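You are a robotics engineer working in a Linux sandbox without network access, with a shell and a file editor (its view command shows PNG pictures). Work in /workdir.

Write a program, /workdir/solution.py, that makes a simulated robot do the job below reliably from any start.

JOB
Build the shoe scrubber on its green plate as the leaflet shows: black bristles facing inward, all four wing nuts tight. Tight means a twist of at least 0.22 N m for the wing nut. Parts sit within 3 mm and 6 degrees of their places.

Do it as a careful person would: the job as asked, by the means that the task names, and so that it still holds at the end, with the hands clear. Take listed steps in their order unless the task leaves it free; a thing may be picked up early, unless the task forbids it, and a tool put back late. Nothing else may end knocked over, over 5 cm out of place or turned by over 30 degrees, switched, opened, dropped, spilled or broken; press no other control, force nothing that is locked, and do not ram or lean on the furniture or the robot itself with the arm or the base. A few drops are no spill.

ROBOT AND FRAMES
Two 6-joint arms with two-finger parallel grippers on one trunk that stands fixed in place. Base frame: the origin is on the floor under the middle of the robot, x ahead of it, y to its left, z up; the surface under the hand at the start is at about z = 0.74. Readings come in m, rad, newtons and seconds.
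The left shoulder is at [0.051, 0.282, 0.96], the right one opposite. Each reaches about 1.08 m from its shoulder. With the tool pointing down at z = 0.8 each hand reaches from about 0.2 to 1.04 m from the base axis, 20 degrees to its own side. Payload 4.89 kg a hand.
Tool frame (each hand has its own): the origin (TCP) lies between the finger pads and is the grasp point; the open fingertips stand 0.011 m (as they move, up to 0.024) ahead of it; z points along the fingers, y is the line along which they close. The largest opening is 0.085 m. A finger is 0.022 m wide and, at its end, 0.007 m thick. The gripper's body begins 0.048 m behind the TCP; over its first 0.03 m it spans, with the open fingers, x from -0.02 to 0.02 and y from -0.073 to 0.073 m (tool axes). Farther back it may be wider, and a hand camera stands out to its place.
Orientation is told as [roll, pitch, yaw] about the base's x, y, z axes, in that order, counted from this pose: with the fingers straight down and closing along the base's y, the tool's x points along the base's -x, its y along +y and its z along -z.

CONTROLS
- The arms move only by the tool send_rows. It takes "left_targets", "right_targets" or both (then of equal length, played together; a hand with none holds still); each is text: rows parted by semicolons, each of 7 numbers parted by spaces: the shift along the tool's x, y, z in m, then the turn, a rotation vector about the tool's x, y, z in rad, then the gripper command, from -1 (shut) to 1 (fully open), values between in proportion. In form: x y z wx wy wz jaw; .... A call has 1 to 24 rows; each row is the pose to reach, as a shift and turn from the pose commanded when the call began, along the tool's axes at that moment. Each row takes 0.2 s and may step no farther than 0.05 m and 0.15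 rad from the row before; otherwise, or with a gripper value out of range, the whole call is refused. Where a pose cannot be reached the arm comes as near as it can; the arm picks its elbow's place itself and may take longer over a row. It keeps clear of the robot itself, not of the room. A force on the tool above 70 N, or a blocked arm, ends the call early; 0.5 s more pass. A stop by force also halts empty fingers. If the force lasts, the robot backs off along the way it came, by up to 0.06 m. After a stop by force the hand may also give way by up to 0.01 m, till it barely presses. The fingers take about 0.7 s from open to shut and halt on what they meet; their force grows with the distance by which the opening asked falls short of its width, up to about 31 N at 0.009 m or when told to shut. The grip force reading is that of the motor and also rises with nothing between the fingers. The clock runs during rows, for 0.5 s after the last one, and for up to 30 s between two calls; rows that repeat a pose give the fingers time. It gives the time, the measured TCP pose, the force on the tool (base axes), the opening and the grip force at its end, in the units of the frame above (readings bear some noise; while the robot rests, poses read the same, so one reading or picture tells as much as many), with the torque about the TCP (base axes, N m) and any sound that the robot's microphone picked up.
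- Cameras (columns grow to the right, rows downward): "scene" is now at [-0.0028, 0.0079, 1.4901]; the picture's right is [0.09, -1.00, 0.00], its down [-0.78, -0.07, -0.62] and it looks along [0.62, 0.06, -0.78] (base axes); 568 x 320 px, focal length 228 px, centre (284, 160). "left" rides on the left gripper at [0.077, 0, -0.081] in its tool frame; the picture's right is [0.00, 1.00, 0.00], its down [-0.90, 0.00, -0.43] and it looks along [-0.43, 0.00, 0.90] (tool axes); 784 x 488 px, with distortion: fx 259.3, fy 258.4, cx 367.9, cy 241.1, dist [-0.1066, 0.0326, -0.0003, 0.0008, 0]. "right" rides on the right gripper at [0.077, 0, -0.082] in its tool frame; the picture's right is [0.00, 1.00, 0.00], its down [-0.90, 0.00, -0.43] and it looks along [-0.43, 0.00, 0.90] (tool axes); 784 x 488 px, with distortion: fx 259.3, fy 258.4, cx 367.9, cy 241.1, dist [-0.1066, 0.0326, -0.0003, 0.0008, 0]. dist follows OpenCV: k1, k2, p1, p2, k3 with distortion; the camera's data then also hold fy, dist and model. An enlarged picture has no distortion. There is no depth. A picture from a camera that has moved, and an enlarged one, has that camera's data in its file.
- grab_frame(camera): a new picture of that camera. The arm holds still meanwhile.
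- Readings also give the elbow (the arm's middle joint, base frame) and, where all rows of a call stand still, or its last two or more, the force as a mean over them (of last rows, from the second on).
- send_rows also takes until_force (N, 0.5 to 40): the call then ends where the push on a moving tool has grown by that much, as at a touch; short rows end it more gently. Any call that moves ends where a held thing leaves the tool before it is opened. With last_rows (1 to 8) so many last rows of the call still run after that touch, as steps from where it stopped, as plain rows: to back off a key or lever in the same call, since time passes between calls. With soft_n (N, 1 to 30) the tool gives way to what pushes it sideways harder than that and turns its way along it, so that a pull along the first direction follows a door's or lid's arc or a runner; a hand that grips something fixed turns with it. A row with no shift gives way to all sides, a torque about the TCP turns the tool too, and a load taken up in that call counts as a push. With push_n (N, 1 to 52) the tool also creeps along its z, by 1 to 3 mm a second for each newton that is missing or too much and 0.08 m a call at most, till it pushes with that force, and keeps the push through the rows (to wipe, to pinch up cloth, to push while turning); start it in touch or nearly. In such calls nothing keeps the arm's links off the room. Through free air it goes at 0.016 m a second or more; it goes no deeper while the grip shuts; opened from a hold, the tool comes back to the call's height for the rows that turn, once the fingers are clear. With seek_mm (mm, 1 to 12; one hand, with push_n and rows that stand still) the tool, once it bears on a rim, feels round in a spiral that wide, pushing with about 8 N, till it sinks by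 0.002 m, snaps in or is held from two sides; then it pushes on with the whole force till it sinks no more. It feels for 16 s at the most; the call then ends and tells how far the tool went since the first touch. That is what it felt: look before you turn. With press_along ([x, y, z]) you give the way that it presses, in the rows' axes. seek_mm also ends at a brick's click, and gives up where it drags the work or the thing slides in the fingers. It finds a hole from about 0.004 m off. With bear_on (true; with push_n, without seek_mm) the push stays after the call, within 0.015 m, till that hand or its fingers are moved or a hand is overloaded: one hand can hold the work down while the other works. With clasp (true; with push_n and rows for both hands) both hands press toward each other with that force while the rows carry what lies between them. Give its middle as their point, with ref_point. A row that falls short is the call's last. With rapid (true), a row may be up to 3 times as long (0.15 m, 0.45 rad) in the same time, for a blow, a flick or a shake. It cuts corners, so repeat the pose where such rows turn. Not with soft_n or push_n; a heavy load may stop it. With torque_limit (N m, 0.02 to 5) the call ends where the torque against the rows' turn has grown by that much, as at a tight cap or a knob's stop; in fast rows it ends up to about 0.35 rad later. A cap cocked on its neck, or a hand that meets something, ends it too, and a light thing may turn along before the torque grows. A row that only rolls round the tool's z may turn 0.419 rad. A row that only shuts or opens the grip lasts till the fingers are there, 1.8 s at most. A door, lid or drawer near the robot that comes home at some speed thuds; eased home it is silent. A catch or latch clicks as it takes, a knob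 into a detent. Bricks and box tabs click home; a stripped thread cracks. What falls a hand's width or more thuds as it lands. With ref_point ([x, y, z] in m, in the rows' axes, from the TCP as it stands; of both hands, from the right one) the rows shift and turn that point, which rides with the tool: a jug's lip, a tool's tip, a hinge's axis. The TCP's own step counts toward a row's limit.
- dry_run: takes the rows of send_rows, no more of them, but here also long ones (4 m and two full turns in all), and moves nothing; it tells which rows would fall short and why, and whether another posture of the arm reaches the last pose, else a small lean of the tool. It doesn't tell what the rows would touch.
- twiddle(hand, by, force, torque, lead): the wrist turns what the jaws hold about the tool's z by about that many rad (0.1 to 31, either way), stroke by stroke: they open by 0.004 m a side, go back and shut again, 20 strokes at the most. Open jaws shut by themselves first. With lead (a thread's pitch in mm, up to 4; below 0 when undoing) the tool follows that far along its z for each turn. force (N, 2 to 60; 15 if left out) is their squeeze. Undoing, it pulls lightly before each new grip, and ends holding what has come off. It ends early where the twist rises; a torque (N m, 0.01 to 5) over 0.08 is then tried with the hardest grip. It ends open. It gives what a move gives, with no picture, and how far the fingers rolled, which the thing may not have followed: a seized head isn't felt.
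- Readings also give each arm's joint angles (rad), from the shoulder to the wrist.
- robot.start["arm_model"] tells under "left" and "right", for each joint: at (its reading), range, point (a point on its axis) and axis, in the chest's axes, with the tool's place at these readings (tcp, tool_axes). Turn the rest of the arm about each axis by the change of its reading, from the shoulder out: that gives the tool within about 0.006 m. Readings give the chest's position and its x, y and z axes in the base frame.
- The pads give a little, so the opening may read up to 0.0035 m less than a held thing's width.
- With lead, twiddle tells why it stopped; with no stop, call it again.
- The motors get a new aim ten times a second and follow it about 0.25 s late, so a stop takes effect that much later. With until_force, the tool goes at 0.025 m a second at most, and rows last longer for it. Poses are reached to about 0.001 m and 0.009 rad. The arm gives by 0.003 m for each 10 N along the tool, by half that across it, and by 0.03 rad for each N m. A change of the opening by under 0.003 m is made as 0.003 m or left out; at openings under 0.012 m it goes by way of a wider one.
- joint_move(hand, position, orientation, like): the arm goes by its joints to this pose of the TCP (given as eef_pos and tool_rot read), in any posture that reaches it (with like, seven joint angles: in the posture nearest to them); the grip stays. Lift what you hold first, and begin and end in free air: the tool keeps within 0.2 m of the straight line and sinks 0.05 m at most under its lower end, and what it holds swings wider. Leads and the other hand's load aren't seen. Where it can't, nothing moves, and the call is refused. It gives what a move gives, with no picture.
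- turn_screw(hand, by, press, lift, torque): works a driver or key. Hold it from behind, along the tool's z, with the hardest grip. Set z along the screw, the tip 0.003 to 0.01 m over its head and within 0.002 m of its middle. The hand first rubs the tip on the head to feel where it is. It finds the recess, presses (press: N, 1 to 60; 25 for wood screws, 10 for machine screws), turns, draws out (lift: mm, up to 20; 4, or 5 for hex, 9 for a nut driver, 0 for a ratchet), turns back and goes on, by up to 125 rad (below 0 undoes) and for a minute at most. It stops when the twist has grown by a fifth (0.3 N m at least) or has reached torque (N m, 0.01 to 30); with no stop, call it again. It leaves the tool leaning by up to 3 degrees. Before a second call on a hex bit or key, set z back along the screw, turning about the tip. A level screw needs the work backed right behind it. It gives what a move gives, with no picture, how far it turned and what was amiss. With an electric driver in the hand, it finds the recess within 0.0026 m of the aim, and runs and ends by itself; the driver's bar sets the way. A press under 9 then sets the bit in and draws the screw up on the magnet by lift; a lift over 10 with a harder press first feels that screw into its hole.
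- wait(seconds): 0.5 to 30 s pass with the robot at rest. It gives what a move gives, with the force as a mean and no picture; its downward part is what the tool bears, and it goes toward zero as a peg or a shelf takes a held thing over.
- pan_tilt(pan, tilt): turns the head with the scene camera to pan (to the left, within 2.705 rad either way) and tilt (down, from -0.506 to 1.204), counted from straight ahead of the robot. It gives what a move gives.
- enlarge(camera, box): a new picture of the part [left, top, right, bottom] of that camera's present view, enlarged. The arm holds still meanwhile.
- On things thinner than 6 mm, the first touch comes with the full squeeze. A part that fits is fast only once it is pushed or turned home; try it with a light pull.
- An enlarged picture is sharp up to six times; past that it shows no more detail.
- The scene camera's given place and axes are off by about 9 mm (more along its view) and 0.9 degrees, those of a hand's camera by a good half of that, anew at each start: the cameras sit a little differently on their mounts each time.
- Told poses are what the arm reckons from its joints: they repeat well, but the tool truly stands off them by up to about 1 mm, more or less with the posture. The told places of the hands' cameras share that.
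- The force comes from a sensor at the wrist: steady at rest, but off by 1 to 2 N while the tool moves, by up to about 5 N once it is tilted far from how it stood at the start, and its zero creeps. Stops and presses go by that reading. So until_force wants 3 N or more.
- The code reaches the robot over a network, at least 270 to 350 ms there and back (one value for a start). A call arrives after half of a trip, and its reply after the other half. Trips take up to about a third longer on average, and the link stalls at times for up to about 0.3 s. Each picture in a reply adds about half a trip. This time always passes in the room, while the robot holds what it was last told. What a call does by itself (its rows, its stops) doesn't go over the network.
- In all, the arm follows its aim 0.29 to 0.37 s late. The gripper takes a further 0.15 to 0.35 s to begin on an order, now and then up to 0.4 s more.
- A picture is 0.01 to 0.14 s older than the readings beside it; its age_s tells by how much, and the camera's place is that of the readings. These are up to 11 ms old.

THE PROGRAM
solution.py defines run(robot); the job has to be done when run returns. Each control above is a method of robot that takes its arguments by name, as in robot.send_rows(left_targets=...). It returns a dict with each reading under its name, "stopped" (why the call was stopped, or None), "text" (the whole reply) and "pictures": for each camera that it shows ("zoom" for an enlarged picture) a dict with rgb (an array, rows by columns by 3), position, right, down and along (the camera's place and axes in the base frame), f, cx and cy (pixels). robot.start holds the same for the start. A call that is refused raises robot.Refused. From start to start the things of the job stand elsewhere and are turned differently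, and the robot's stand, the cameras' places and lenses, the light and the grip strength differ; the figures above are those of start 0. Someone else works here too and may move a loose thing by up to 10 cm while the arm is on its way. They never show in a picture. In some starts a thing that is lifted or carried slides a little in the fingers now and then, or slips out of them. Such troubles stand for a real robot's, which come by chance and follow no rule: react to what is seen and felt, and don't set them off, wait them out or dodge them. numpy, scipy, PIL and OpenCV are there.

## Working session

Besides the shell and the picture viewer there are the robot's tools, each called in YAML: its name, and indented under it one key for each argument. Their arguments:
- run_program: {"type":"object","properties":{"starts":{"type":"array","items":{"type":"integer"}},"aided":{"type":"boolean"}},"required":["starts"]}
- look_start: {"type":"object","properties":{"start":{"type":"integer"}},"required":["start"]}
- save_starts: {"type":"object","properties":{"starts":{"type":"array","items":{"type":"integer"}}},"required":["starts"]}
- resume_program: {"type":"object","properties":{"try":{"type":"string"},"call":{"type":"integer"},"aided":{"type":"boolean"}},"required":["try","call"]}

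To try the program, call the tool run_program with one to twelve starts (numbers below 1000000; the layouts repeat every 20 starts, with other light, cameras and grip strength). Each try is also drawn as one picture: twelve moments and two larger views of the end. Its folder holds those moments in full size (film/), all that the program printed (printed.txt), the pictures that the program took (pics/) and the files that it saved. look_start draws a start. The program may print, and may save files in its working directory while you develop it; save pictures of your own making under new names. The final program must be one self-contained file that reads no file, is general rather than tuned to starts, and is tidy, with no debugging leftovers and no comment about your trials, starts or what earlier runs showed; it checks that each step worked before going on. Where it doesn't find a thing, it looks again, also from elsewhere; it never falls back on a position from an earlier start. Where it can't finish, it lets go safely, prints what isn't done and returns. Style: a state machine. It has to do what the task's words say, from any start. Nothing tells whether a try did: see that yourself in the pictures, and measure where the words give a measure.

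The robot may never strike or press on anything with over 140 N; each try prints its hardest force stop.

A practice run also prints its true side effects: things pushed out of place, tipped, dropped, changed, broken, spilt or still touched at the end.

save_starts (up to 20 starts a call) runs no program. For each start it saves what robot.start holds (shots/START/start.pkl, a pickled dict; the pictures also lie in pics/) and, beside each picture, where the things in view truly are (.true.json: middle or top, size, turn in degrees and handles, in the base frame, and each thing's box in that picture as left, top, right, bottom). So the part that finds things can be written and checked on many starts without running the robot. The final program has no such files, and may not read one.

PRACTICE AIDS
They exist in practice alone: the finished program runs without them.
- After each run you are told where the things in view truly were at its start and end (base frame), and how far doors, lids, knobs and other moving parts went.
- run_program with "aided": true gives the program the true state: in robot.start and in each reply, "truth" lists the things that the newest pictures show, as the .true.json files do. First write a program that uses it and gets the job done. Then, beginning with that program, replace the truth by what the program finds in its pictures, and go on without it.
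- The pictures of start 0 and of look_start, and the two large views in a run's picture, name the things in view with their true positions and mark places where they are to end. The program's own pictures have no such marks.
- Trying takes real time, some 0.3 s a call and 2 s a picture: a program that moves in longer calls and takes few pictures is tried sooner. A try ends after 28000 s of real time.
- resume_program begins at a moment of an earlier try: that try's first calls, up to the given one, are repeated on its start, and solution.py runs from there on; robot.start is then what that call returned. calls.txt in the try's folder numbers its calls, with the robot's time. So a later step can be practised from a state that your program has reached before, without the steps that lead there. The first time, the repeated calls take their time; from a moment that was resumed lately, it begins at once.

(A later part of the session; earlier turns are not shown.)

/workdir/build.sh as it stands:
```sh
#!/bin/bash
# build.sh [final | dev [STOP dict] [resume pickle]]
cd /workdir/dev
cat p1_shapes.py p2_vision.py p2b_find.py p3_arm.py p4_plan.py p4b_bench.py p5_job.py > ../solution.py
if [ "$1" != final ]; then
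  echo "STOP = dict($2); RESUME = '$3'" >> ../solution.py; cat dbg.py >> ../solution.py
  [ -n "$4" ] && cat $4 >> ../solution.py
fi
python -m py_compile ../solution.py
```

```bash
cd /workdir; sed -n 290,600p dev/p5_job.py; cat dev/dbg.py
```

```text
        thing = self.thing
        self.picks += 1
        ways = [(price, arm, start, end)
                for arm in self.arms for price, start, end in self.bench.shoves(arm, thing) if np.isfinite(price)]
        if not ways:
            raise Trouble('there is no room to get at the %s' % thing.kind)
        _, arm, start, end = min(ways, key=lambda way: way[0])
        self.arm = arm
        arm.set_jaws(LEAST_OPENING)
        self.bench.travel(arm, start)
        arm.feel(end, force=8)
        thing.pose = shift((arm.pose - start)[:3, 3] * 0.9) @ thing.pose
        self.bench.mishaps.append((arm, start))      # should it still be stuck, it is pushed another way
        arm.line(shift(0.04 * Z) @ arm.aim)
        return self.inspect

    def pick(self):
        """Checks from just above that the part is still there, then takes it."""
        arm, thing, grip, bench = self.arm, self.thing, self.grip, self.bench
        self.picks += 1
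        hold = grip.pose @ about(grip.point, self.lean * X)
        up = upward(thing.pose @ hold)
        above = shift(0.05 * up) @ thing.pose @ hold
        opening = bench.opening_for(thing.pose @ hold, grip.width + 0.02 * abs(self.lean), thing)
        wide = np.isfinite(bench.hand_price(above[None], FULL_OPENING, 0, None)[0])
        arm.set_jaws(FULL_OPENING if wide else opening)
        bench.travel(arm, above)
        pose, quality = settle(thing.kind, thing.pose, [arm.shoot(thing.corners, 0.01)],
                               screens_of(self.others(thing)), (0.0015, 0.0015, 0.0004, 0.01, 0.01, 0.02))
        if quality < 0.45 or gap(pose, thing.pose)[0] > 0.004:
            raise Trouble('the %s has moved' % thing.kind)
        thing.pose, tool = pose, pose @ hold
        arm.set_jaws(opening)
        if arm.feel(shift(0.04 * up) @ tool, tool) and (arm.pose - tool)[2, 3] > 0.002:
            raise Trouble('the fingers met something on the way to the %s' % thing.kind)
        self.take(arm, thing, grip)
        bench.things.remove(thing)
        self.seat = self.seat_of(thing, PROUD[thing.kind])
        if self.seat and grip in GRIPS['wing nut']:
            return self.tighten
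        if arm.feel(shift(0.015 * Z) @ arm.aim, force=12):
            raise Trouble('the %s does not come up' % thing.kind)
        return self.carry

    def take(self, arm, thing, grip):
        """Shuts the jaws on a part, which centres it and turns it flat to the pads."""
        arm.set_jaws(0)
        if not max(grip.width - 0.005, 0.4 * grip.width) < arm.width < grip.width + 0.003:
            arm.set_jaws(grip.width + SLACKS[-2])
            raise Trouble('the jaws did not shut on the %s as they should' % thing.kind)
        off = apply(inverse(arm.pose) @ thing.pose @ grip.pose, grip.point) - grip.point
        arm.held, arm.grip, arm.in_hand = thing, grip, shift(off * (1, 0, 1)) @ inverse(grip.pose)

    def carry(self):
        """Decides where the part in the hand goes."""
        arm, kind = self.arm, self.arm.held.kind
        _, state, self.goal = self.onward(arm, kind, arm.grip, arm.in_hand, self.outlets(arm, kind))
        if not state:
            self.bench.shunned += self.bench.free_places(3)
            raise Trouble('there is no place for the %s' % kind)
        return state

    def release(self, arm):
        """Counts the part in the hand among the things on the table again."""
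        arm.held.pose = arm.pose @ arm.in_hand
        self.bench.things.append(arm.held)
        arm.held = None

    def let_go(self, arm):
        """Opens the jaws as far as there is room and draws the hand up."""
        arm.set_jaws(self.bench.opening_for(arm.pose, arm.grip.width))
        self.release(arm)
        arm.line(shift(0.04 * upward(arm.pose)) @ arm.aim)

    def set_down(self):
        """Puts the part on the bare table, to be taken anew."""
        arm = self.arm
        self.bench.shunned.append(self.goal[:3, 3])
        self.bench.travel(arm, overhead(arm, self.goal @ inverse(arm.in_hand)))
        doubt = (0.008 if self.measure_held(arm) else 0.03) + 0.003 * arm.held.failures
        tool = self.goal @ inverse(arm.in_hand)
        arm.line(at_height(tool, arm.aim[2, 3] - 0.01))
        if not arm.touch_down() or (arm.pose - tool)[2, 3] > doubt or arm.width < NOTHING:
            raise Trouble('the %s did not meet the table' % arm.held.kind)
        self.bench.shunned.pop()
        self.let_go(arm)
        return self.choose

    def hand_over(self):
        """The other hand takes a tipped part by its upright grip."""
        giver, thing, bench = self.arm, self.arm.held, self.bench
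        taker = bench.other(giver)
        bench.travel(giver, self.goal @ inverse(giver.in_hand))
        self.measure_held(giver)
        thing.pose, outlets = giver.pose @ giver.in_hand, self.outlets(taker, thing.kind)
        options = [(grip.price + bench.rate(taker, (pose @ grip.pose)[None], grip.width)[0]
                    + self.onward(taker, thing.kind, grip, inverse(grip.pose), outlets)[0], grip, pose)
                   for grip in GRIPS[thing.kind] for pose in [thing.pose @ same for same in ALIKE[thing.kind]]
                   if np.linalg.norm(apply(pose @ grip.pose, grip.point) - apply(giver.pose, giver.grip.point)) > 0.07]
        price, grip, thing.pose = min(options, key=lambda option: option[0], default=(np.inf, None, thing.pose))
        if np.isinf(price):
            raise Trouble('the other hand cannot take the %s' % thing.kind)
        bench.travel(taker, thing.pose @ grip.pose @ shift(-0.06 * Z), alone=False)
        taker.set_jaws(FULL_OPENING)
        thing.pose, share = fit(thing.shape, thing.pose, [taker.shoot(thing.corners, 0.01)], (0.0015,) * 3 + (0.02,) * 3,
                                screens=[(gripper_outline(round(giver.width / MM)), giver.pose)])
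        if share < 0.4:
            raise Trouble('the other hand does not see the %s' % thing.kind)
        taker.set_jaws(grip.width + SLACKS[0])
        if taker.feel(thing.pose @ grip.pose @ shift(-0.04 * Z), thing.pose @ grip.pose):
            raise Trouble('the other hand met something')
        self.take(taker, thing, grip)
        giver.held, self.arm = None, taker
        giver.set_jaws(giver.grip.width + SLACKS[0])
        giver.line(giver.aim @ shift(-0.06 * Z))
        bench.park(giver)
        return self.carry

    # ------------------------------------------------------------ states: building in

    def sight(self, arm):
        """From just over the seat, measures the part in the hand and the plate with the same camera."""
        plate, goal = self.plate, self.goal
        inward = goal[:3, 1] * np.copysign(0.03, goal[:3, 1] @ (plate.pose - goal)[:3, 3])
        self.bench.travel(arm, overhead(arm, shift(inward * (arm.held.kind not in SMALL)) @ goal @ inverse(arm.in_hand)))
        if not self.measure_held(arm):
            raise Trouble('the %s is not made out in the hand' % arm.held.kind)
        wide, screens = arm.shoot(plate.corners), screens_of(self.built)
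        pose, share = self.fit_plate(plate.pose, [wide], 0.0005)
        if share < 0.35:
            raise Trouble('the plate is not where it was')
        posts = apply(pose, MARKS)
        away = np.linalg.norm((posts - (goal if arm.held.kind in SMALL else wide.pose)[:3, 3])[:, :2], axis=1)
        post = posts[np.argmin(away + ~wide.sees(posts + 0.2 * MM * Z, screens))]
        pose, _ = fit(plate.shape, pose, [arm.shoot([post, post - 0.012 * Z], 0.008)],
                      (0.0007, 0.0007, 0.0001, 1e-5, 1e-5, 1e-5), screens=screens, reaches=(1, 0.7, 0.5, 0.3, 0.3))
        self.goal = pose @ inverse(plate.pose) @ goal
        self.move_plate(frame(pose[:3, :3], (*pose[:2, 3], TABLE)))

    def insert(self):
        """Lowers the part over its pins or studs, by feel; where it sticks, lifts it and tries a little aside."""
        arm, kind = self.arm, self.arm.held.kind
        self.seat = seat = min(self.open_seats, key=lambda seat: gap(self.plate.pose @ seat.pose, self.goal)[0])
        for nudge in SEAT_NUDGES:
            self.sight(arm)
            tool = self.goal @ inverse(arm.in_hand) @ shift(nudge)
            if self.bench.ease(arm, tool[None])[0] < 0:
                break
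            arm.line(overhead(arm, tool))
            below = shift(-0.004 * Z) @ tool
            touched = arm.feel(*(shift(0, 0, seat.drop + k * MM) @ tool for k in range(3, -5, -1)), below)
            if kind in SMALL and (arm.pose - tool)[2, 3] > seat.drop - 0.004:
                arm.seek()
                below = frame(below[:3, :3], (*arm.pose[:2, 3], below[2, 3]))
            if PROUD[kind] < (arm.pose - tool)[2, 3] < seat.drop - 0.004 and arm.width > NOTHING:
                touched = arm.feel(below, force=8)
            down = touched and (arm.pose - tool)[2, 3] < PROUD[kind]
            if down and kind == 'wing nut' and arm.width > NOTHING:
                return self.tighten
            if down and kind == 'red brush' and self.shortfall():
                return self.draw_near
            if down or arm.width < NOTHING or arm.feel(overhead(arm, arm.aim), force=10):
                self.let_go(arm)
                return self.verify
        raise Trouble('the %s does not go home' % kind)

    def draw_near(self):
        """Draws the plate into reach by the brush that has just gone onto its pins."""
        arm, start = self.arm, self.arm.pose
        arm.feel(shift(-(self.shortfall() + 0.008) * X) @ arm.aim, force=40)      # the arm gives by about so much
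        arm.send([arm.pose] * 2)
        self.move_plate(shift((arm.pose - start)[0, 3] * X) @ self.plate.pose)
        self.let_go(arm)
        return self.survey

    def tighten(self):
        """Runs the nut down by half turns of the wrist, then turns it in small steps till it is tight."""
        arm = self.arm
        floor = (self.plate.pose @ self.seat.pose @ inverse(arm.in_hand))[2, 3]
        axis, zero = arm.pose[:2, 3], arm.torque[2]
        self.release(arm)
        for _ in range(MOST_STROKES):
            if arm.spin > 0.5:
                height = max(floor, arm.pose[2, 3])
                arm.set_jaws(0.05)
                arm.roll(-PI, 0.4)
                arm.aim, zero = arm.pose, arm.torque[2]
                arm.send([frame(arm.aim[:3, :3], (*axis, height))] * 2, [0.05, 0])
                if not 0.012 < arm.width < 0.024:
                    raise Trouble('the jaws have lost the wing nut')
            start = arm.pose
            stopped = arm.roll(PI / 2 - arm.spin, 0.25, push_n=4, torque_limit=0.15)
            axis = (start + arm.pose)[:2, 3] / 2
            for _ in range(10 if stopped else 0):
                arm.roll(0.08, 0.05)
                if arm.torque[2] - zero > TIGHT:
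                    self.thing.pose = self.plate.pose @ self.seat.pose
                    arm.set_jaws(0.05)
                    arm.aim = arm.pose
                    arm.line(shift(0.04 * Z) @ arm.aim)
                    return self.verify
        raise Trouble('the wing nut does not come tight')

    def verify(self):
        """Checks in a picture that the part sits as the leaflet shows."""
        arm, thing, shots = self.arm, self.thing, []
        spins = ALL_TURNS[:12] if thing.kind == 'wing nut' else ALL_TURNS[:1]
        for yaw in (0.8, -0.8):
            if self.bench.view_from(arm, thing.middle, 0.19 + thing.shape.radius, turn(yaw * Z) @ DOWN, 0.4):
                shots.append(arm.shoot(thing.corners, 0.03))
            pose, quality = max((settle(thing.kind, thing.pose @ spin, shots, screens_of(self.others(thing)),
                                        (0.002, 0.002, 0.002, 0.03, 0.03, 0.1)) for spin in spins),
                                key=lambda pair: pair[1])
            if quality > 0.45 and self.seat.takes(Thing(thing.kind, pose), self.plate.pose):
                thing.pose = pose
                self.build_in(thing, self.seat)
                return self.choose
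        raise Trouble('the %s is not home' % thing.kind)

    # ------------------------------------------------------------ states: trouble and the end

    def recover(self):
        """Brings the hands clear by feel, puts aside what they hold, and has everything looked at anew."""
        if self.uncalibrated:
            return self.finish if self.spent else self.locate
        self.stale = self.put_aside = True
        self.bench.mishaps.append(self.bench.errand)
        if self.thing:
            self.thing.failures += 1
        for arm in sorted(self.arms, key=lambda arm: bool(arm.held)):
            arm.send([arm.aim] * 3)
            if arm.width < NOTHING:
                arm.held = None
            if not arm.held and gap(arm.pose, arm.park)[0] > 0.02:
                if arm.opening == 0:
                    arm.set_jaws(arm.width + SLACKS[-2])
                arm.feel(arm.aim @ shift(-0.03 * Z), force=10)
            if arm.feel(overhead(arm, arm.aim), force=12) and arm.held:
                self.let_go(arm)
        return self.carry if self.arm and self.arm.held else self.choose

    def finish(self):
        """Lets go of anything still held, takes the hands away and tells how far the job has come."""
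        for arm in self.arms:
            with suppress(Trouble, self.robot.Refused):
                if arm.held:
                    arm.touch_down()
                    self.let_go(arm)
                if self.bench:
                    self.bench.park(arm)
        missing = [seat.kind for seat in self.seats if not seat.thing]
        print('Not done: ' + ', '.join(missing) if missing else 'The shoe scrubber is built.')


def run(robot):
    Job(robot).run()


# ======================================================================= development only
import pickle, time, traceback, os, resource
LOG = open('log.txt', 'w', buffering=1)
def log(*a): print(*a, file=LOG)
def r(v, k=1000, n=1): return np.round(np.asarray(v) * k, n).tolist()
class Spy:
    def __init__(s, robot): s.r, s.n, s.truth, s.start, s.Refused, s.clock, s.pics = robot, 0, [], robot.start, robot.Refused, 0, 0
    def __getattr__(s, name):
        def call(**k):
            s.n += 1
            out = getattr(s.r, name)(**k)
            s.truth = out.get('truth') or s.truth; s.clock = out.get('clock', s.clock)
            if name == 'send_rows':
                h = 'left' if 'left_targets' in k else 'right'
                opts = {a: b for a, b in k.items() if 'targets' not in a}
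                if set(opts) - {'until_force'} or (out['stopped'] and 'as much as was asked' not in out['stopped']):
                    log('    #%d' % s.n, h[0], opts, 'pos', r(out[h + '_eef_pos']), 'F', out[h + '_ft_force'], 'T', out[h + '_torque'], 'w', r(out[h + '_width']), (out['stopped'] or '')[11:70])
                if 'seek_mm' in k: log('      ', out['text'].split('clock')[0][:300], out['text'][-200:].replace('\n', ' | '))
                snd = [l for l in out['text'].split('\n') if 'sound' in l.lower() or 'heard' in l.lower()]
                if snd: log('    #%d' % s.n, snd)
            return out
        return call
NAMES = {'red brush': 'red bottom brush', 'side brush': 'black side brush', 'sleeve': 'spacer sleeve', 'plate': 'green scrubber plate'}
def vs(kind, pose):
    c = apply(pose, SHAPES[kind].middle)
    T = [t for t in SPY.truth if t['name'] == NAMES.get(kind, kind)]
    out = 'at %s tilt %.0f' % (r(c, 1000, 0), np.degrees(np.arccos(np.clip(pose[2, 2], -1, 1))))
    if T:
        t = min(T, key=lambda t: np.linalg.norm(c - t['centre']))
        out += ' err %s true tilt %d' % (r(c - t['centre']), t['tilt'])
    return out
def wrap(owner, name, after):
    get = (lambda: owner[name]) if isinstance(owner, dict) else (lambda: getattr(owner, name))
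    f = get()
    def g(*a, **k):
        out = f(*a, **k); after(out, *a, **k); return out
    g.__name__ = f.__name__
    owner.__setitem__(name, g) if isinstance(owner, dict) else setattr(owner, name, g)
def overlay(tag, shot, items):
    im = cv2.resize(np.uint8(shot.rgb), None, fx=1, fy=1)
    for shape, pose in items:
        p, n, w, _ = outline(shape, pose, shot)
        for q, nn in zip(shot.project(p), n):
            t = np.array([nn[1], -nn[0]]) * 1.5
            cv2.line(im, tuple(np.int32((q - t) * 16)), tuple(np.int32((q + t) * 16)), (0, 255, 0), 1, cv2.LINE_AA, 4)
    cv2.imwrite('o_%04d_%s.jpg' % (SPY.n, tag), im[..., ::-1])
LAST = {}
wrap(Arm, 'shoot', lambda out, arm, *a, **k: LAST.update(shot=out))
wrap(globals(), 'calibrate', lambda out, cam, shots, plate, *a: log('  calibrate', len(shots), 'fix', r(twist(cam.fix)), r(twist(out[0])), 'misfit', r(out[1], 1000, 2)))
wrap(globals(), 'find_seam', lambda out, shot, tool: log('  seam', r((out - shot.project(apply(tool, SEAM)))[0] * shot.pixel_size(apply(tool, SEAM)), 1000, 2)))
def _ex(out, thing, shots, known):
    log('  examine', thing.kind, 'q %.2f' % out[1], 'moved', r(gap(thing.pose, out[0])[0]), vs(thing.kind, out[0]))
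    if shots: overlay('examine', shots[-1], [(thing.shape, out[0])])
wrap(globals(), 'examine', _ex)
def _se(out, kind, pose, shots, screens, doubt=None):
    if doubt is not None and (kind != 'wing nut' or out[1] > 0.6):
        log('  settle', kind, 'q %.2f' % out[1], 'moved', r((out[0] - pose)[:3, 3]), vs(kind, out[0]))
        if shots: overlay('settle', shots[-1], [(SHAPES[kind], out[0])])
wrap(globals(), 'settle', _se)
def _fit(out, shape, pose, shots, doubt, axes=None, screens=(), reaches=None):
    LAST['share'] = out[1]; LAST['best'] = max(LAST.get('best', 0), out[1])
    if shape is SHAPES['plate']:
        log('  plate share %.2f' % out[1], 'moved', r(twist(out[0] @ inverse(pose))[5:]), r((out[0] - pose)[:3, 3]), vs('plate', out[0]))
        if len(shots) == 1: overlay('plate', shots[0], [(shape, out[0])])
wrap(globals(), 'fit', _fit)
wrap(Arm, 'shoot', lambda *a, **k: LAST.update(best=0))
def _mh(out, job, arm, *a):
    log('  held', out, 'share %.2f' % LAST['best'], 'off', r(twist(arm.in_hand @ arm.grip.pose @ shift(arm.grip.point)) - np.r_[arm.grip.point, 0, 0, 0]), 'w', r(arm.width), vs(arm.held.kind, arm.pose @ arm.in_hand))
    overlay('held', LAST['shot'], [(arm.held.shape, arm.pose @ arm.in_hand)])
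wrap(Job, 'measure_held', _mh)
def _bp(out, job, thing):
    log('  plan', thing.kind, r(thing.middle, 1000, 0), 'price %.1f' % out[0], *([out[1].name, 'spare' * (out[2] not in GRIPS[thing.kind]), 'tool z', r((out[3] @ out[2].pose)[:3, 2], 1, 2), 'lean', out[4]] if len(out) > 1 else []))
wrap(Job, 'best_pick', _bp)
def _sv(out, job):
    log('  room', {k: r(v) for k, v in vars(job.bench.room).items()})
    for t in job.bench.things: log('   ', t.kind, vs(t.kind, t.pose))
wrap(Job, 'survey', _sv)
_feel = Arm.feel
def feel(arm, *goals, **k):
    a = r(twist(inverse(goals[-1]) @ arm.pose)); out = _feel(arm, *goals, **k); log('  feel from', a, 'to', r(twist(inverse(goals[-1]) @ arm.pose)), out, r(arm.force, 1)); return out
Arm.feel = feel
wrap(Arm, 'set_jaws', lambda out, arm, o: log('  jaws', r(o), r(arm.width)))
SHARED = list(SHAPES.values()) + [g for d in (GRIPS, SPARE_GRIPS) for v in d.values() for g in v]
INDEX = {id(o): k for k, o in enumerate(SHARED)}
class Out(pickle.Pickler):
    def persistent_id(s, o):
        if o is SPY: return 'robot'
        if isinstance(o, type) and globals().get(o.__name__) is o: return o.__name__
        if isinstance(o, Terrain): return 'none'
        return INDEX.get(id(o))
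class In(pickle.Unpickler):
    def persistent_load(s, k): return SPY if k == 'robot' else None if k == 'none' else globals()[k] if isinstance(k, str) else SHARED[k]
def entered(name):
    f = getattr(Job, name)
    def g(job):
        log('%s #%d t=%.0f cpu=%.0f mem=%d' % (name, SPY.n, SPY.clock, time.process_time(), resource.getrusage(0).ru_maxrss // 1024))
        if name in SAVE:
            for a in job.arms: a.reading = {k: v for k, v in a.reading.items() if k not in ('pictures', 'truth')}
            keep, job.overview = job.overview, job.overview if job.surveys == 0 else None
            for a in job.arms + [job]:
                c = a.head if a is job else a.camera
                c.lens = dict(c.lens, rgb=np.broadcast_to(np.uint8(0), c.lens['rgb'].shape[:2] + (0,)))
            Out(open('s_%04d_%s.pkl' % (SPY.n, name), 'wb')).dump(job); job.overview = keep
        if name in STOP:
            STOP[name] -= 1
            if STOP[name] < 0: raise SystemExit
        try: return f(job)
        except (Trouble, SPY.Refused) as t: log('  TROUBLE', t); raise
    g.__name__ = name; setattr(Job, name, g)
SAVE = ('survey', 'choose', 'tighten', 'hand_over', 'insert', 'recover')
for _n in 'locate calibrate survey choose inspect shove pick carry set_down hand_over insert draw_near tighten verify recover finish'.split(): entered(_n)
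def run(robot):
    global SPY
    SPY = Spy(robot)
    try:
        if RESUME:
            job = In(open(RESUME, 'rb')).load(); SPY.n = int(os.path.basename(RESUME).split('_')[1])
            if job.bench: job.bench.mapped = None, None
            first = getattr(job, RESUME.split('_', 3)[-1][:-4])
            def locate(): del job.locate; return first
            job.locate = locate
        else: job = Job(SPY)
        job.run()
    except SystemExit: pass
    except Exception: log(traceback.format_exc()); print(traceback.format_exc()[-600:])
```

```bash
cd /workdir; ./build.sh final; grep -n "TROUBLE" runs/023_start58/log.txt; awk '/TROUBLE/{c++} c>=2' runs/023_start58/log.txt | cut -c1-200 | grep -v "plate share" | tail -n 230 | head -n 150
```

```text
84:  TROUBLE the red brush does not go home
151:  TROUBLE the red brush has moved
257:  TROUBLE the red brush does not go home
538:  TROUBLE the side brush is not home
577:  TROUBLE the side brush does not come up
710:  TROUBLE stopped in row 12 (right hand): the held thing left the tool; the commanded pose is now the measured one
759:  TROUBLE stopped in row 5 (right hand): the held thing left the tool; the commanded pose is now the measured one
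881:  TROUBLE the jaws did not shut on the wing nut as they should
955:  TROUBLE the jaws did not shut on the wing nut as they should
1038:  TROUBLE no wing nut is in sight
1065:  TROUBLE no wing nut is in sight
1092:  TROUBLE no wing nut is in sight
1135:  TROUBLE the wing nut is not where it was
    sleeve at [539.0, 58.0, 777.0] tilt 0 err [1.4, 0.1, -0.0] true tilt 0
    sleeve at [498.0, -103.0, 777.0] tilt 0 err [1.7, 0.4, -0.0] true tilt 0
    side brush at [686.0, -66.0, 807.0] tilt 0 err [1.5, 0.4, -0.0] true tilt 0
    side brush at [532.0, -26.0, 807.0] tilt 0 err [1.6, 0.3, -0.0] true tilt 0
    wing nut at [678.0, -149.0, 833.0] tilt 0 err [1.8, 0.7, -0.3] true tilt 0
    wing nut at [539.0, 58.0, 833.0] tilt 0 err [1.4, 0.1, -0.3] true tilt 0
    wing nut at [441.0, -293.0, 747.0] tilt 123 err [0.9, 0.0, -0.6] true tilt 127
    wing nut at [446.0, -403.0, 747.0] tilt 123 err [2.4, 0.6, -2.7] true tilt 152
choose #981 t=2340 cpu=175 mem=342
  plan wing nut [441.0, -293.0, 747.0] price inf
  plan wing nut [446.0, -403.0, 747.0] price inf
inspect #981 t=2340 cpu=177 mem=342
  feel from [0.6, -0.2, -31.7, 0.0, 2.0, -2.0] to [0.1, 0.4, 0.5, 0.0, 2.0, -2.0] False [0.2, 0.2, -0.7]
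  feel from [-0.5, 0.1, -32.1, 2.0, 2.0, 1.0] to [-0.0, 0.4, 0.2, -0.0, 2.0, 1.0] False [0.3, 0.0, -0.3]
  examine wing nut q 0.99 moved 1.6 at [441.0, -293.0, 748.0] tilt 128 err [1.1, -0.0, 0.2] true tilt 127
  plan wing nut [441.0, -293.0, 748.0] price inf
shove #987 t=2359 cpu=180 mem=342
  jaws 13.0 13.2
  feel from [0.1, -0.1, -112.6, -2.0, -0.0, 3.6] to [-0.2, 0.2, 0.3, -1.0, -0.0, 1.6] False [0.5, -0.3, -0.6]
  feel from [-64.2, 0.2, 0.3, -1.0, -0.0, 1.6] to [-0.1, 0.0, -0.2, -1.0, -2.0, 1.6] False [0.8, -0.3, -0.9]
inspect #992 t=2380 cpu=181 mem=342
  feel from [-0.0, -0.2, -44.8, 0.0, 2.0, -4.0] to [-0.1, -0.1, 0.7, 0.0, 2.0, -4.0] False [0.2, 0.3, -0.6]
  jaws 85.2 85.3
  feel from [-0.4, -0.3, -31.4, -4.0, 3.0, 4.0] to [-0.2, 0.1, -0.2, 2.0, -2.0, -3.0] False [0.5, 0.0, -0.7]
  examine wing nut q 0.98 moved 4.2 at [401.0, -254.0, 748.0] tilt 118 err [0.9, -0.4, 0.5] true tilt 120
  plan wing nut [401.0, -254.0, 748.0] price 98.1 right spare tool z [-0.11, 0.06, -0.99] lean 0
pick #999 t=2395 cpu=183 mem=342
  jaws 85.2 85.3
  feel from [8.0, -0.1, -58.6, -0.2, -1.8, -0.2] to [-0.3, -0.2, 0.1, 0.0, -1.8, -2.2] False [0.0, 0.0, -0.8]
  settle wing nut q 0.99 moved [-0.2, 0.2, -0.0] at [401.0, -254.0, 748.0] tilt 118 err [0.8, -0.2, 0.5] true tilt 120
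  jaws 58.6 58.0
  feel from [5.9, -0.3, -49.5, 0.1, -1.8, -2.7] to [-0.1, -0.3, -0.6, -0.0, -0.7, 6.2] False [0.2, 0.2, -0.8]
  jaws 0 38.9
  feel from [-1.9, -0.1, 14.6, -0.8, -0.9, 3.5] to [-0.1, 0.0, 0.2, -0.8, 0.1, 3.5] False [0.1, -0.3, -1.4]
carry #1007 t=2417 cpu=184 mem=342
set_down #1007 t=2417 cpu=184 mem=342
  held True share 0.99 off [0.2, 0.2, 0.7, 1.0, -59.9, -2.6] w 38.9 at [359.0, -31.0, 870.0] tilt 93 err [1.6, 0.8, 0.7] true tilt 90
  feel from [87.3, 0.4, -109.9, -2.4, 0.7, 0.8] to [18.1, -0.0, -21.7, -3.7, 0.7, 2.4] True [-1.1, 0.1, -0.2]
  jaws 58.6 58.8
choose #1013 t=2432 cpu=184 mem=342
  plan wing nut [358.0, -32.0, 750.0] price 37.8 left spare tool z [0.57, -0.0, -0.82] lean 0
inspect #1013 t=2432 cpu=186 mem=342
  feel from [0.9, -1.3, -31.0, 0.0, 3.0, -2.0] to [-0.0, -0.5, 0.6, 2.0, 3.0, 6.0] False [0.4, 0.4, 0.4]
  feel from [-0.2, 0.5, -30.9, -0.0, 1.0, 4.0] to [-0.1, 0.0, -0.1, 0.0, 2.0, -4.0] False [0.7, 0.7, 0.7]
  examine wing nut q 0.99 moved 3.1 at [358.0, -35.0, 748.0] tilt 90 err [1.0, 0.1, 0.3] true tilt 90
  plan wing nut [358.0, -35.0, 748.0] price 89.2 left spare tool z [-0.09, -0.0, -1.0] lean 0
pick #1021 t=2456 cpu=189 mem=342
  jaws 85.2 85.3
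  feel from [5.0, -0.2, -58.5, -1.9, -2.3, -1.6] to [-0.1, -0.5, -0.6, -1.8, -2.3, -2.6] False [0.3, 0.3, 0.4]
  settle wing nut q 0.98 moved [0.0, -0.1, 0.1] at [358.0, -35.0, 748.0] tilt 90 err [1.0, 0.1, 0.3] true tilt 90
  jaws 57.9 58.0
  feel from [4.8, -0.3, -50.2, -2.4, -2.9, -1.8] to [0.4, 0.2, 0.3, -2.4, -0.9, -1.8] False [0.3, 0.4, 0.1]
  jaws 0 24.8
  jaws 44.9 44.7
  TROUBLE the jaws did not shut on the wing nut as they should
recover #1029 t=2478 cpu=189 mem=342
  feel from [0.0, -0.2, 30.0, 1.1, -1.1, 0.0] to [0.2, 0.8, 6.5, -7.0, 6.9, 0.9] True [0.7, 0.4, -0.1]
  feel from [-7.7, 0.4, 89.9, 0.0, 0.0, -0.0] to [-0.2, -0.5, 0.3, 0.0, 0.0, -0.0] False [0.3, 0.6, 0.1]
  feel from [-1.3, 0.0, -0.2, -0.0, -1.1, -2.8] to [-1.3, 0.0, -0.2, -0.0, -1.1, -2.8] False [0.4, 0.0, -1.0]
choose #1034 t=2490 cpu=189 mem=342
survey #1034 t=2490 cpu=189 mem=342
  jaws 85.2 84.8
  jaws 85.2 84.8
  room {'right': -654.0, 'left': 566.0, 'front': 214.0, 'back': 974.0, 'foot': 774.0, 'leaflet': [-262.0, 174.0]}
    plate at [608.0, -46.0, 788.0] tilt 0 err [1.3, 0.4, -1.3] true tilt 0
    tray at [594.0, 231.0, 750.0] tilt 0
    tray at [593.0, -320.0, 750.0] tilt 0
    red brush at [608.0, -46.0, 770.0] tilt 0 err [2.3, -0.6, -0.0] true tilt 0
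    red brush at [657.0, -58.0, 770.0] tilt 0 err [1.7, 0.9, -0.0] true tilt 0
    red brush at [560.0, -33.0, 770.0] tilt 0 err [1.9, 0.9, -0.0] true tilt 0
    scraper bar at [629.0, 35.0, 775.0] tilt 0 err [1.2, 0.7, -0.0] true tilt 0
    scraper bar at [588.0, -126.0, 775.0] tilt 0 err [1.5, 0.1, -0.0] true tilt 0
    sleeve at [719.0, 11.0, 777.0] tilt 0 err [0.2, 0.4, -0.0] true tilt 0
    sleeve at [678.0, -149.0, 777.0] tilt 0 err [0.6, -0.3, -0.0] true tilt 0
    sleeve at [539.0, 58.0, 777.0] tilt 0 err [1.1, 0.1, -0.0] true tilt 0
    sleeve at [498.0, -103.0, 777.0] tilt 0 err [1.5, 0.4, -0.0] true tilt 0
    side brush at [685.0, -66.0, 807.0] tilt 0 err [1.3, 0.5, -0.0] true tilt 0
    side brush at [531.0, -26.0, 807.0] tilt 0 err [1.4, 0.3, -0.0] true tilt 0
    wing nut at [678.0, -149.0, 833.0] tilt 0 err [1.6, 0.7, -0.3] true tilt 0
    wing nut at [539.0, 58.0, 833.0] tilt 0 err [1.1, 0.1, -0.3] true tilt 0
    wing nut at [375.0, -23.0, 750.0] tilt 0 err [1.8, -0.1, -1.0] true tilt 0
choose #1053 t=2524 cpu=193 mem=342
  plan wing nut [375.0, -23.0, 750.0] price 5.7 right  tool z [0.0, 0.0, -1.0] lean 0
inspect #1053 t=2524 cpu=194 mem=342
  feel from [0.1, -0.4, -29.1, 2.0, -0.0, -2.0] to [0.4, -0.0, -0.3, 0.0, 0.0, -4.0] False [0.1, -0.5, -0.6]
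  feel from [0.6, 0.0, -29.0, -0.0, -2.0, -1.0] to [0.3, 0.3, 0.1, -0.0, -2.0, -1.0] False [0.5, -0.3, -0.8]
  examine wing nut q 0.85 moved 1.0 at [374.0, -23.0, 751.0] tilt 0 err [1.4, 0.2, -0.2] true tilt 0
  plan wing nut [374.0, -23.0, 751.0] price 5.3 right  tool z [-0.0, -0.0, -1.0] lean 0
pick #1060 t=2547 cpu=197 mem=342
  jaws 85.2 84.8
  feel from [0.2, -0.3, -56.6, 2.0, -2.0, 6.3] to [-0.2, -0.3, 0.0, 0.0, -0.0, -0.7] False [0.3, -0.1, -0.4]
  settle wing nut q 0.92 moved [0.1, -0.3, 0.1] at [375.0, -23.0, 751.0] tilt 0 err [1.6, -0.2, -0.1] true tilt 0
  jaws 35.4 35.3
  feel from [-0.4, -0.0, -49.9, 2.1, -0.6, -0.3] to [0.1, 0.8, 0.4, 0.1, -0.6, -0.3] False [0.6, -0.1, -0.8]
  jaws 0 16.0
  feel from [0.0, 0.3, 15.1, 0.0, -0.2, -0.1] to [-0.4, 0.1, -0.2, 0.0, -0.2, -0.1] False [0.3, -0.7, -1.4]
carry #1068 t=2566 cpu=197 mem=342
insert #1068 t=2566 cpu=197 mem=342
  held True share 0.98 off [1.2, 0.0, -0.3, -3.2, 14.6, 3.6] w 16.0 at [497.0, -103.0, 874.0] tilt 1 err [0.0, 0.2, 0.9] true tilt 0
  feel from [-0.3, -0.1, -45.0, 1.8, 2.6, 5.4] to [-0.6, -0.1, -20.0, 1.8, 2.6, 5.4] True [0.2, -0.6, -0.6]
    #1075 r {'push_n': 8, 'seek_mm': 3} pos [496.3, -103.7, 857.5] F [0.5, 0.1, 0.6] T [0.01, 0.02, -0.01] w 16.0 row 2 (right hand): it sank and bears again, or is held fro
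        0, 0.0], [0.0, 1.0, 0.0], [0.0, 0.0, 1.0]] | head pan, tilt: [-0.002, 0.901] | stopped in row 2 (right hand): it sank and bears again, or is held from two sides; the commanded pose is now the 
tighten #1075 t=2580 cpu=198 mem=342
    #1076 r {'push_n': 4, 'torque_limit': 0.15} pos [496.3, -102.9, 857.4] F [0.5, 2.2, 3.9] T [0.02, 0.15, 0.02] w 16.0 
  jaws 50.0 50.0
    #1080 r {'push_n': 4, 'torque_limit': 0.15} pos [497.1, -104.1, 856.8] F [2.1, -3.5, 3.9] T [-0.14, 0.0, -0.01] w 16.0 
  jaws 50.0 50.0
    #1084 r {'push_n': 4, 'torque_limit': 0.15} pos [496.7, -102.9, 856.1] F [-2.3, 2.5, 4.4] T [0.04, 0.14, 0.02] w 16.0 
  jaws 50.0 50.0
    #1088 r {'push_n': 4, 'torque_limit': 0.15} pos [496.5, -103.3, 855.5] F [-0.2, -0.6, 3.7] T [0.02, 0.09, -0.01] w 16.0 
  jaws 50.0 50.0
    #1092 r {'push_n': 4, 'torque_limit': 0.15} pos [496.5, -103.1, 854.9] F [1.0, 2.6, 3.2] T [0.05, 0.09, 0.01] w 16.0 
  jaws 50.0 50.0
    #1096 r {'push_n': 4, 'torque_limit': 0.15} pos [496.9, -103.8, 854.0] F [-1.0, -3.8, 4.4] T [0.0, 0.11, 0.01] w 16.0 
  jaws 50.0 50.0
    #1100 r {'push_n': 4, 'torque_limit': 0.15} pos [496.9, -103.5, 853.2] F [0.7, -0.2, 2.1] T [-0.03, 0.09, 0.0] w 16.0 
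  jaws 50.0 50.0
    #1104 r {'push_n': 4, 'torque_limit': 0.15} pos [496.7, -103.4, 852.8] F [-0.7, -0.9, 4.0] T [0.03, 0.14, 0.03] w 16.0 
  jaws 50.0 50.0
    #1108 r {'push_n': 4, 'torque_limit': 0.15} pos [496.7, -103.1, 852.4] F [-0.5, -0.5, 3.8] T [0.01, 0.1, 0.02] w 16.0 
  jaws 50.0 50.0
    #1112 r {'push_n': 4, 'torque_limit': 0.15} pos [496.9, -103.6, 851.8] F [-0.9, -1.0, 4.0] T [0.01, 0.15, -0.01] w 16.0 
  jaws 50.0 50.0
    #1116 r {'push_n': 4, 'torque_limit': 0.15} pos [496.6, -103.3, 851.4] F [-0.5, -0.9, 4.3] T [0.03, 0.19, 0.0] w 16.0 
  jaws 50.0 50.0
    #1120 r {'push_n': 4, 'torque_limit': 0.15} pos [496.5, -103.7, 850.8] F [2.8, -0.2, 3.4] T [0.01, 0.15, -0.01] w 16.0 
  jaws 50.0 50.0
    #1124 r {'push_n': 4, 'torque_limit': 0.15} pos [497.1, -103.4, 849.9] F [0.9, -0.4, -0.1] T [0.03, 0.14, -0.2] w 14.7 row 10 (right hand): the torque grew by the amount asked; t
  jaws 50.0 50.0
verify #1131 t=2723 cpu=198 mem=342
  jaws 85.2 85.3
  settle wing nut q 0.98 moved [-0.5, -1.0, 1.1] at [497.0, -103.0, 834.0] tilt 1 err [0.7, -0.2, 0.8] true tilt 0
  settle wing nut q 0.68 moved [-0.4, -0.5, 0.3] at [497.0, -103.0, 833.0] tilt 0 err [0.9, 0.3, 0.0] true tilt 0
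choose #1134 t=2729 cpu=199 mem=342
  TROUBLE no wing nut is in sight
recover #1134 t=2729 cpu=199 mem=342
  feel from [-0.1, -0.1, 0.3, 0.7, 0.7, -0.0] to [-0.1, -0.1, 0.3, 0.7, 0.7, -0.0] False [0.4, 0.2, 0.2]
  feel from [0.0, -0.1, 30.0, 0.0, -0.4, 1.3] to [0.1, -0.1, -0.5, 0.0, -2.4, 1.3] False [0.3, 0.2, -1.1]
  feel from [0.0, -0.0, -0.3, 0.0, -1.5, 0.8] to [0.1, 0.0, -0.1, 0.0, 0.5, 0.8] False [0.3, 0.1, -1.0]
choose #1139 t=2738 cpu=199 mem=342
survey #1139 t=2738 cpu=199 mem=342
  room {'right': -654.0, 'left': 566.0, 'front': 214.0, 'back': 974.0, 'foot': 774.0, 'leaflet': [-262.0, 174.0]}
    plate at [609.0, -46.0, 788.0] tilt 0 err [1.5, 0.3, -1.2] true tilt 0
    tray at [593.0, 231.0, 750.0] tilt 0
    tray at [593.0, -320.0, 750.0] tilt 0
    red brush at [609.0, -46.0, 770.0] tilt 0 err [2.5, 0.3, 0.0] true tilt 0
    red brush at [657.0, -58.0, 770.0] tilt 0 err [1.9, 0.8, 0.0] true tilt 0
    red brush at [560.0, -33.0, 770.0] tilt 0 err [2.1, 0.9, 0.0] true tilt 0
    scraper bar at [629.0, 35.0, 775.0] tilt 0 err [1.3, 0.7, 0.0] true tilt 0
    scraper bar at [588.0, -126.0, 775.0] tilt 0 err [1.7, -0.0, 0.0] true tilt 0
```

```bash
cd /workdir; tail -n 50 runs/023_start58/log.txt | cut -c1-180 | grep -v "plate share"; ls runs/023_start58/o_11*; cat dev/replay.py; sed -n 690,770p runs/023_start58/log.txt | cut -c1-180 | grep -v "^    [a-z]"
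```

```text
    side brush at [531.0, -26.0, 807.0] tilt 0 err [1.4, 1.3, -0.0] true tilt 0
    wing nut at [677.0, -150.0, 833.0] tilt 0 err [1.1, 0.2, -0.3] true tilt 0
    wing nut at [539.0, 58.0, 833.0] tilt 0 err [1.4, 0.0, -0.3] true tilt 0
    wing nut at [497.0, -103.0, 833.0] tilt 0 err [1.2, 0.5, -0.3] true tilt 0
choose #1180 t=2821 cpu=206 mem=342
  TROUBLE no wing nut is in sight
recover #1180 t=2821 cpu=206 mem=342
  feel from [0.1, -0.1, 0.1, -0.4, 0.5, -0.7] to [0.1, -0.1, 0.1, -0.4, 0.5, -0.7] False [-0.2, 0.6, 0.2]
  feel from [0.1, 0.3, 29.9, -0.0, 1.9, 2.8] to [0.0, 0.6, -0.5, -0.0, 1.9, 2.8] False [0.4, 0.2, -1.3]
  feel from [0.0, 0.4, -0.3, -0.0, 1.2, 1.7] to [-0.1, 0.4, -0.2, -0.0, 1.2, 1.7] False [0.6, 0.3, -1.3]
choose #1185 t=2833 cpu=206 mem=342
survey #1185 t=2833 cpu=206 mem=342
  room {'right': -654.0, 'left': 566.0, 'front': 214.0, 'back': 974.0, 'foot': 774.0, 'leaflet': [-262.0, 174.0]}
    plate at [609.0, -46.0, 788.0] tilt 0 err [1.6, 0.3, -1.3] true tilt 0
    tray at [593.0, 231.0, 750.0] tilt 0
    tray at [594.0, -320.0, 750.0] tilt 0
    red brush at [609.0, -46.0, 770.0] tilt 0 err [2.6, 0.3, -0.0] true tilt 0
    red brush at [657.0, -58.0, 770.0] tilt 0 err [2.0, 0.8, -0.0] true tilt 0
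    red brush at [560.0, -33.0, 770.0] tilt 0 err [2.2, 0.8, -0.0] true tilt 0
    scraper bar at [629.0, 35.0, 775.0] tilt 0 err [1.4, 0.7, -0.0] true tilt 0
    scraper bar at [588.0, -126.0, 775.0] tilt 0 err [1.8, -0.0, -0.0] true tilt 0
    sleeve at [719.0, 11.0, 777.0] tilt 0 err [0.4, 0.4, -0.0] true tilt 0
    sleeve at [678.0, -149.0, 777.0] tilt 0 err [0.9, -0.3, -0.0] true tilt 0
    sleeve at [539.0, 58.0, 777.0] tilt 0 err [1.3, -0.0, -0.0] true tilt 0
    sleeve at [498.0, -103.0, 777.0] tilt 0 err [1.8, 0.2, -0.0] true tilt 0
    side brush at [686.0, -66.0, 807.0] tilt 0 err [1.6, 0.4, -0.0] true tilt 0
    side brush at [532.0, -26.0, 807.0] tilt 0 err [1.6, 1.2, -0.0] true tilt 0
    wing nut at [678.0, -149.0, 833.0] tilt 0 err [1.9, 0.7, -0.3] true tilt 0
    wing nut at [539.0, 58.0, 833.0] tilt 0 err [1.3, -0.0, -0.3] true tilt 0
    wing nut at [498.0, -103.0, 833.0] tilt 0 err [1.8, 0.2, -0.3] true tilt 0
    wing nut at [446.0, -403.0, 748.0] tilt 123 err [2.2, 0.8, -2.0] true tilt 152
choose #1203 t=2868 cpu=209 mem=342
  plan wing nut [446.0, -403.0, 748.0] price inf
inspect #1203 t=2868 cpu=210 mem=342
  feel from [0.5, 0.5, -31.2, -0.0, 2.0, 2.0] to [0.3, 0.7, -0.1, -0.0, 3.0, 2.0] False [0.4, 0.4, -0.7]
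  feel from [-0.3, -0.0, -31.5, -3.0, -4.0, -1.0] to [-0.0, 0.3, 0.1, -3.0, -4.0, -0.0] False [0.4, 0.3, -0.7]
  examine wing nut q 0.77 moved 5.3 at [445.0, -403.0, 750.0] tilt 141 err [1.4, 0.7, -0.3] true tilt 152
  plan wing nut [445.0, -403.0, 750.0] price inf
shove #1209 t=2885 cpu=213 mem=342
  jaws 13.0 12.8
  feel from [0.0, 0.2, -112.6, 7.0, 2.0, 3.4] to [-0.1, -0.3, 0.0, 7.0, 2.0, 3.4] False [0.6, 0.6, -0.7]
  feel from [-64.1, -0.3, 0.0, 7.0, 2.0, 3.4] to [-0.4, 0.1, -0.3, -5.0, -0.0, 3.4] False [0.9, 0.6, -1.0]
inspect #1214 t=2904 cpu=214 mem=342
  feel from [-0.8, -0.1, -43.0, -3.0, -5.0, -4.0] to [0.0, 0.0, -0.3, 3.0, 2.0, -4.0] False [0.9, 0.4, -0.7]
  jaws 85.2 85.3
  feel from [0.4, 0.6, -29.3, 0.0, 0.0, 1.0] to [-0.1, -0.1, 0.4, 0.0, 0.0, 2.0] False [0.1, 0.8, -0.4]
  examine wing nut q 0.00 moved 2.3 at [406.0, -442.0, 749.0] tilt 141 err [-22.3, -28.8, 2.2] true tilt 120
  TROUBLE the wing nut is not where it was
recover #1221 t=2920 cpu=215 mem=342
runs/023_start58/o_1134_settle.jpg
"""Offline access to the pictures and pickles of a dev run."""
import glob, json, pickle, os, re, numpy as np, cv2, data
PARTS = 'p1_shapes p2_vision p2b_find p3_arm p4_plan p4b_bench p5_job'.split()
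M = data.module(*PARTS)
SHARED = list(M.SHAPES.values()) + [g for d in (M.GRIPS, M.SPARE_GRIPS) for v in d.values() for g in v]
class In(pickle.Unpickler):
    def persistent_load(s, k): return None if k in ('robot', 'none') else getattr(M, k) if isinstance(k, str) else SHARED[k]
class Run:
    def __init__(s, name):
        s.dir = '/workdir/runs/' + name
        calls = [l.split() for l in open(s.dir + '/calls.txt')]
        nums = [int(c[0]) for c in calls if c[3] in ('enlarge', 'grab_frame')]
        files = [f for f in sorted(glob.glob(s.dir + '/pics/*.png'), key=lambda f: int(os.path.basename(f).split('_')[0])) if not os.path.basename(f).startswith('000')]
        s.pics = dict(zip(nums[-len(files):], files))
        s.pickles = {int(os.path.basename(f).split('_')[1]): f for f in sorted(glob.glob(s.dir + '/s_*.pkl'))}
    def tagged(s, tag): return [int(os.path.basename(f).split('_')[1]) for f in sorted(glob.glob(s.dir + '/o_*_%s.jpg' % tag))]
    def job(s, n, name=None):
        f = s.pickles[max(k for k, f in s.pickles.items() if k <= n and (name is None or name in f))]
        job = In(open(f, 'rb')).load()
        if job.bench: job.bench.mapped = None, None
        return job
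    def shot(s, n, arm, width=None):
        p = json.load(open(s.pics[n][:-3] + 'json')); p['rgb'] = cv2.imread(s.pics[n])[..., ::-1]
        shot = M.Shot(p, arm.camera)
        shot.told = M.shift(-getattr(arm, 'stray', np.zeros(3))) @ shot.told
        shot.tool = arm.camera.bias @ shot.told @ M.inverse(arm.mount)
        if width is not None: shot.screens = [(M.gripper_outline(round(width * 1000)), shot.tool)]
        return shot
r = lambda v, k=1000, n=1: np.round(np.asarray(v) * k, n).tolist()
  plan wing nut [422.0, -458.0, 747.0] price 30.5 right spare tool z [0.16, 0.8, -0.57] lean 0
  plan wing nut [441.0, -293.0, 747.0] price inf
  plan wing nut [469.0, -402.0, 756.0] price inf
inspect #754 t=1774 cpu=136 mem=342
  feel from [0.2, 0.1, -32.0, -2.0, -4.0, 1.0] to [0.3, -0.1, -0.2, 0.0, -4.0, 1.0] False [0.0, 0.2, 0.1]
  feel from [0.0, -0.5, -32.2, 0.0, 0.0, 4.0] to [0.2, 0.5, -0.4, 0.0, 0.0, 4.0] False [-0.1, 0.4, 0.3]
  examine wing nut q 0.93 moved 0.6 at [422.0, -459.0, 748.0] tilt 90 err [0.8, 0.2, -0.1] true tilt 90
  plan wing nut [422.0, -459.0, 748.0] price 30.2 right spare tool z [0.16, 0.8, -0.57] lean 0
pick #760 t=1793 cpu=139 mem=342
  jaws 85.2 85.3
  feel from [52.2, 0.1, -36.9, 2.1, 0.1, 2.0] to [0.1, 0.4, -0.0, 1.8, -1.9, 0.9] False [0.8, 1.6, 0.7]
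  settle wing nut q 0.98 moved [-0.5, 0.0, 0.0] at [421.0, -459.0, 748.0] tilt 90 err [0.4, 0.2, -0.0] true tilt 90
  jaws 58.6 59.2
  feel from [41.1, 0.8, -28.6, -1.9, -2.1, 3.6] to [0.2, 0.1, -0.6, -1.2, 1.9, -3.8] False [0.9, 1.5, 0.7]
  jaws 0 38.9
  feel from [-12.2, -0.0, 8.5, -0.4, 0.7, -1.4] to [-0.0, -0.2, 0.3, -0.4, 0.7, -1.4] False [0.6, 1.3, 0.1]
carry #769 t=1821 cpu=139 mem=342
set_down #769 t=1821 cpu=139 mem=342
    #770 r {} pos [402.3, -385.4, 897.4] F [-0.1, 0.9, 0.2] T [-0.12, -0.14, 0.0] w 11.5 row 12 (right hand): the held thing left the tool; the comm
    #770 ['heard: thud']
  TROUBLE stopped in row 12 (right hand): the held thing left the tool; the commanded pose is now the measured one
recover #770 t=1824 cpu=139 mem=342
  feel from [-0.1, 0.1, -0.0, -0.7, 0.5, -2.3] to [-0.1, 0.1, -0.0, -0.7, 0.5, -2.3] False [0.4, 0.2, 0.2]
  jaws 7.0 8.0
  feel from [0.0, 0.0, 30.0, 0.0, 0.7, -0.1] to [0.4, -0.2, -0.0, 0.0, 0.7, -0.1] False [-0.4, 1.3, 0.0]
  feel from [0.2, -0.1, -0.0, -0.0, 0.4, -0.1] to [0.2, -0.2, -0.1, -0.0, 0.4, -0.1] False [-0.5, 1.5, 0.1]
choose #776 t=1835 cpu=139 mem=342
survey #776 t=1835 cpu=139 mem=342
  jaws 85.2 85.3
  plate share 0.81 moved [-2.4] [0.6, 0.3, -0.0] at [608.0, -46.0, 788.0] tilt 0 err [1.3, 0.3, -1.3] true tilt 0
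  room {'right': -654.0, 'left': 566.0, 'front': 214.0, 'back': 974.0, 'foot': 774.0, 'leaflet': [-262.0, 174.0]}
choose #795 t=1875 cpu=142 mem=342
  plan wing nut [441.0, -293.0, 748.0] price inf
  plan wing nut [470.0, -402.0, 756.0] price 80.3 right spare tool z [-0.01, -0.03, -1.0] lean 0
  plan wing nut [432.0, -476.0, 747.0] price 37.8 right spare tool z [-0.39, 0.72, -0.57] lean 0
inspect #795 t=1875 cpu=147 mem=342
  feel from [-0.0, 0.1, -31.9, -2.0, 3.0, -2.0] to [-0.4, -0.2, 0.4, -2.0, 3.0, -2.0] False [0.5, 0.8, 0.1]
  feel from [0.2, -0.5, -32.1, -1.0, -2.0, 2.0] to [-0.1, -0.4, -0.2, -1.0, -2.0, 2.0] False [0.6, 0.2, 0.1]
  examine wing nut q 0.97 moved 0.4 at [431.0, -476.0, 748.0] tilt 86 err [0.5, 0.1, -0.3] true tilt 90
  plan wing nut [431.0, -476.0, 748.0] price 35.6 right spare tool z [-0.35, 0.7, -0.62] lean 0
pick #801 t=1894 cpu=149 mem=342
  jaws 85.2 85.3
  feel from [50.6, 0.8, -39.9, -0.2, -5.1, -1.3] to [0.2, -0.1, 0.6, 1.8, -3.1, -1.3] False [-0.5, 1.4, 0.8]
  settle wing nut q 0.99 moved [0.0, -0.1, 0.0] at [432.0, -476.0, 748.0] tilt 87 err [0.6, 0.0, -0.4] true tilt 90
  jaws 57.9 58.0
  feel from [39.5, -0.3, -30.4, -3.7, -6.9, 3.8] to [0.2, 0.0, -0.4, 0.3, 3.3, -4.7] False [-0.5, 1.7, 0.7]
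  jaws 0 38.4
  feel from [-11.6, -0.2, 9.1, 0.0, 0.6, -0.2] to [-0.3, -0.1, -0.0, 0.0, 0.6, -0.2] False [-0.9, 1.4, -0.2]
carry #810 t=1920 cpu=150 mem=342
set_down #810 t=1920 cpu=150 mem=342
    #811 r {} pos [435.4, -482.0, 897.7] F [-0.5, 0.9, 0.3] T [-0.11, -0.16, -0.02] w 4.8 row 5 (right hand): the held thing left the tool; the comma
  TROUBLE stopped in row 5 (right hand): the held thing left the tool; the commanded pose is now the measured one
recover #811 t=1922 cpu=150 mem=342
  feel from [0.3, -0.3, -0.2, 0.0, -0.7, 0.7] to [0.3, -0.3, -0.2, 0.0, -0.7, 0.7] False [0.0, -0.1, 0.2]
  jaws 7.0 8.0
  feel from [0.0, 0.0, 30.0, 0.4, 1.4, -0.1] to [0.2, -0.1, 0.3, 0.4, 1.4, -0.1] False [-0.3, 1.5, 0.4]
  feel from [0.1, -0.1, 0.2, 0.2, 0.9, -0.0] to [0.2, -0.0, 0.3, 0.2, 0.9, -0.0] False [-0.4, 1.9, 0.3]
choose #817 t=1932 cpu=150 mem=342
survey #817 t=1932 cpu=150 mem=342
  jaws 85.2 85.3
  plate share 0.77 moved [-5.3] [0.0, 0.1, -0.0] at [608.0, -46.0, 788.0] tilt 0 err [1.3, 0.4, -1.3] true tilt 0
  room {'right': -654.0, 'left': 566.0, 'front': 214.0, 'back': 974.0, 'foot': 774.0, 'leaflet': [-262.0, 174.0]}
```

```bash
cd /workdir; ./build.sh dev "recover=40"
```

```text
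(no output)
```

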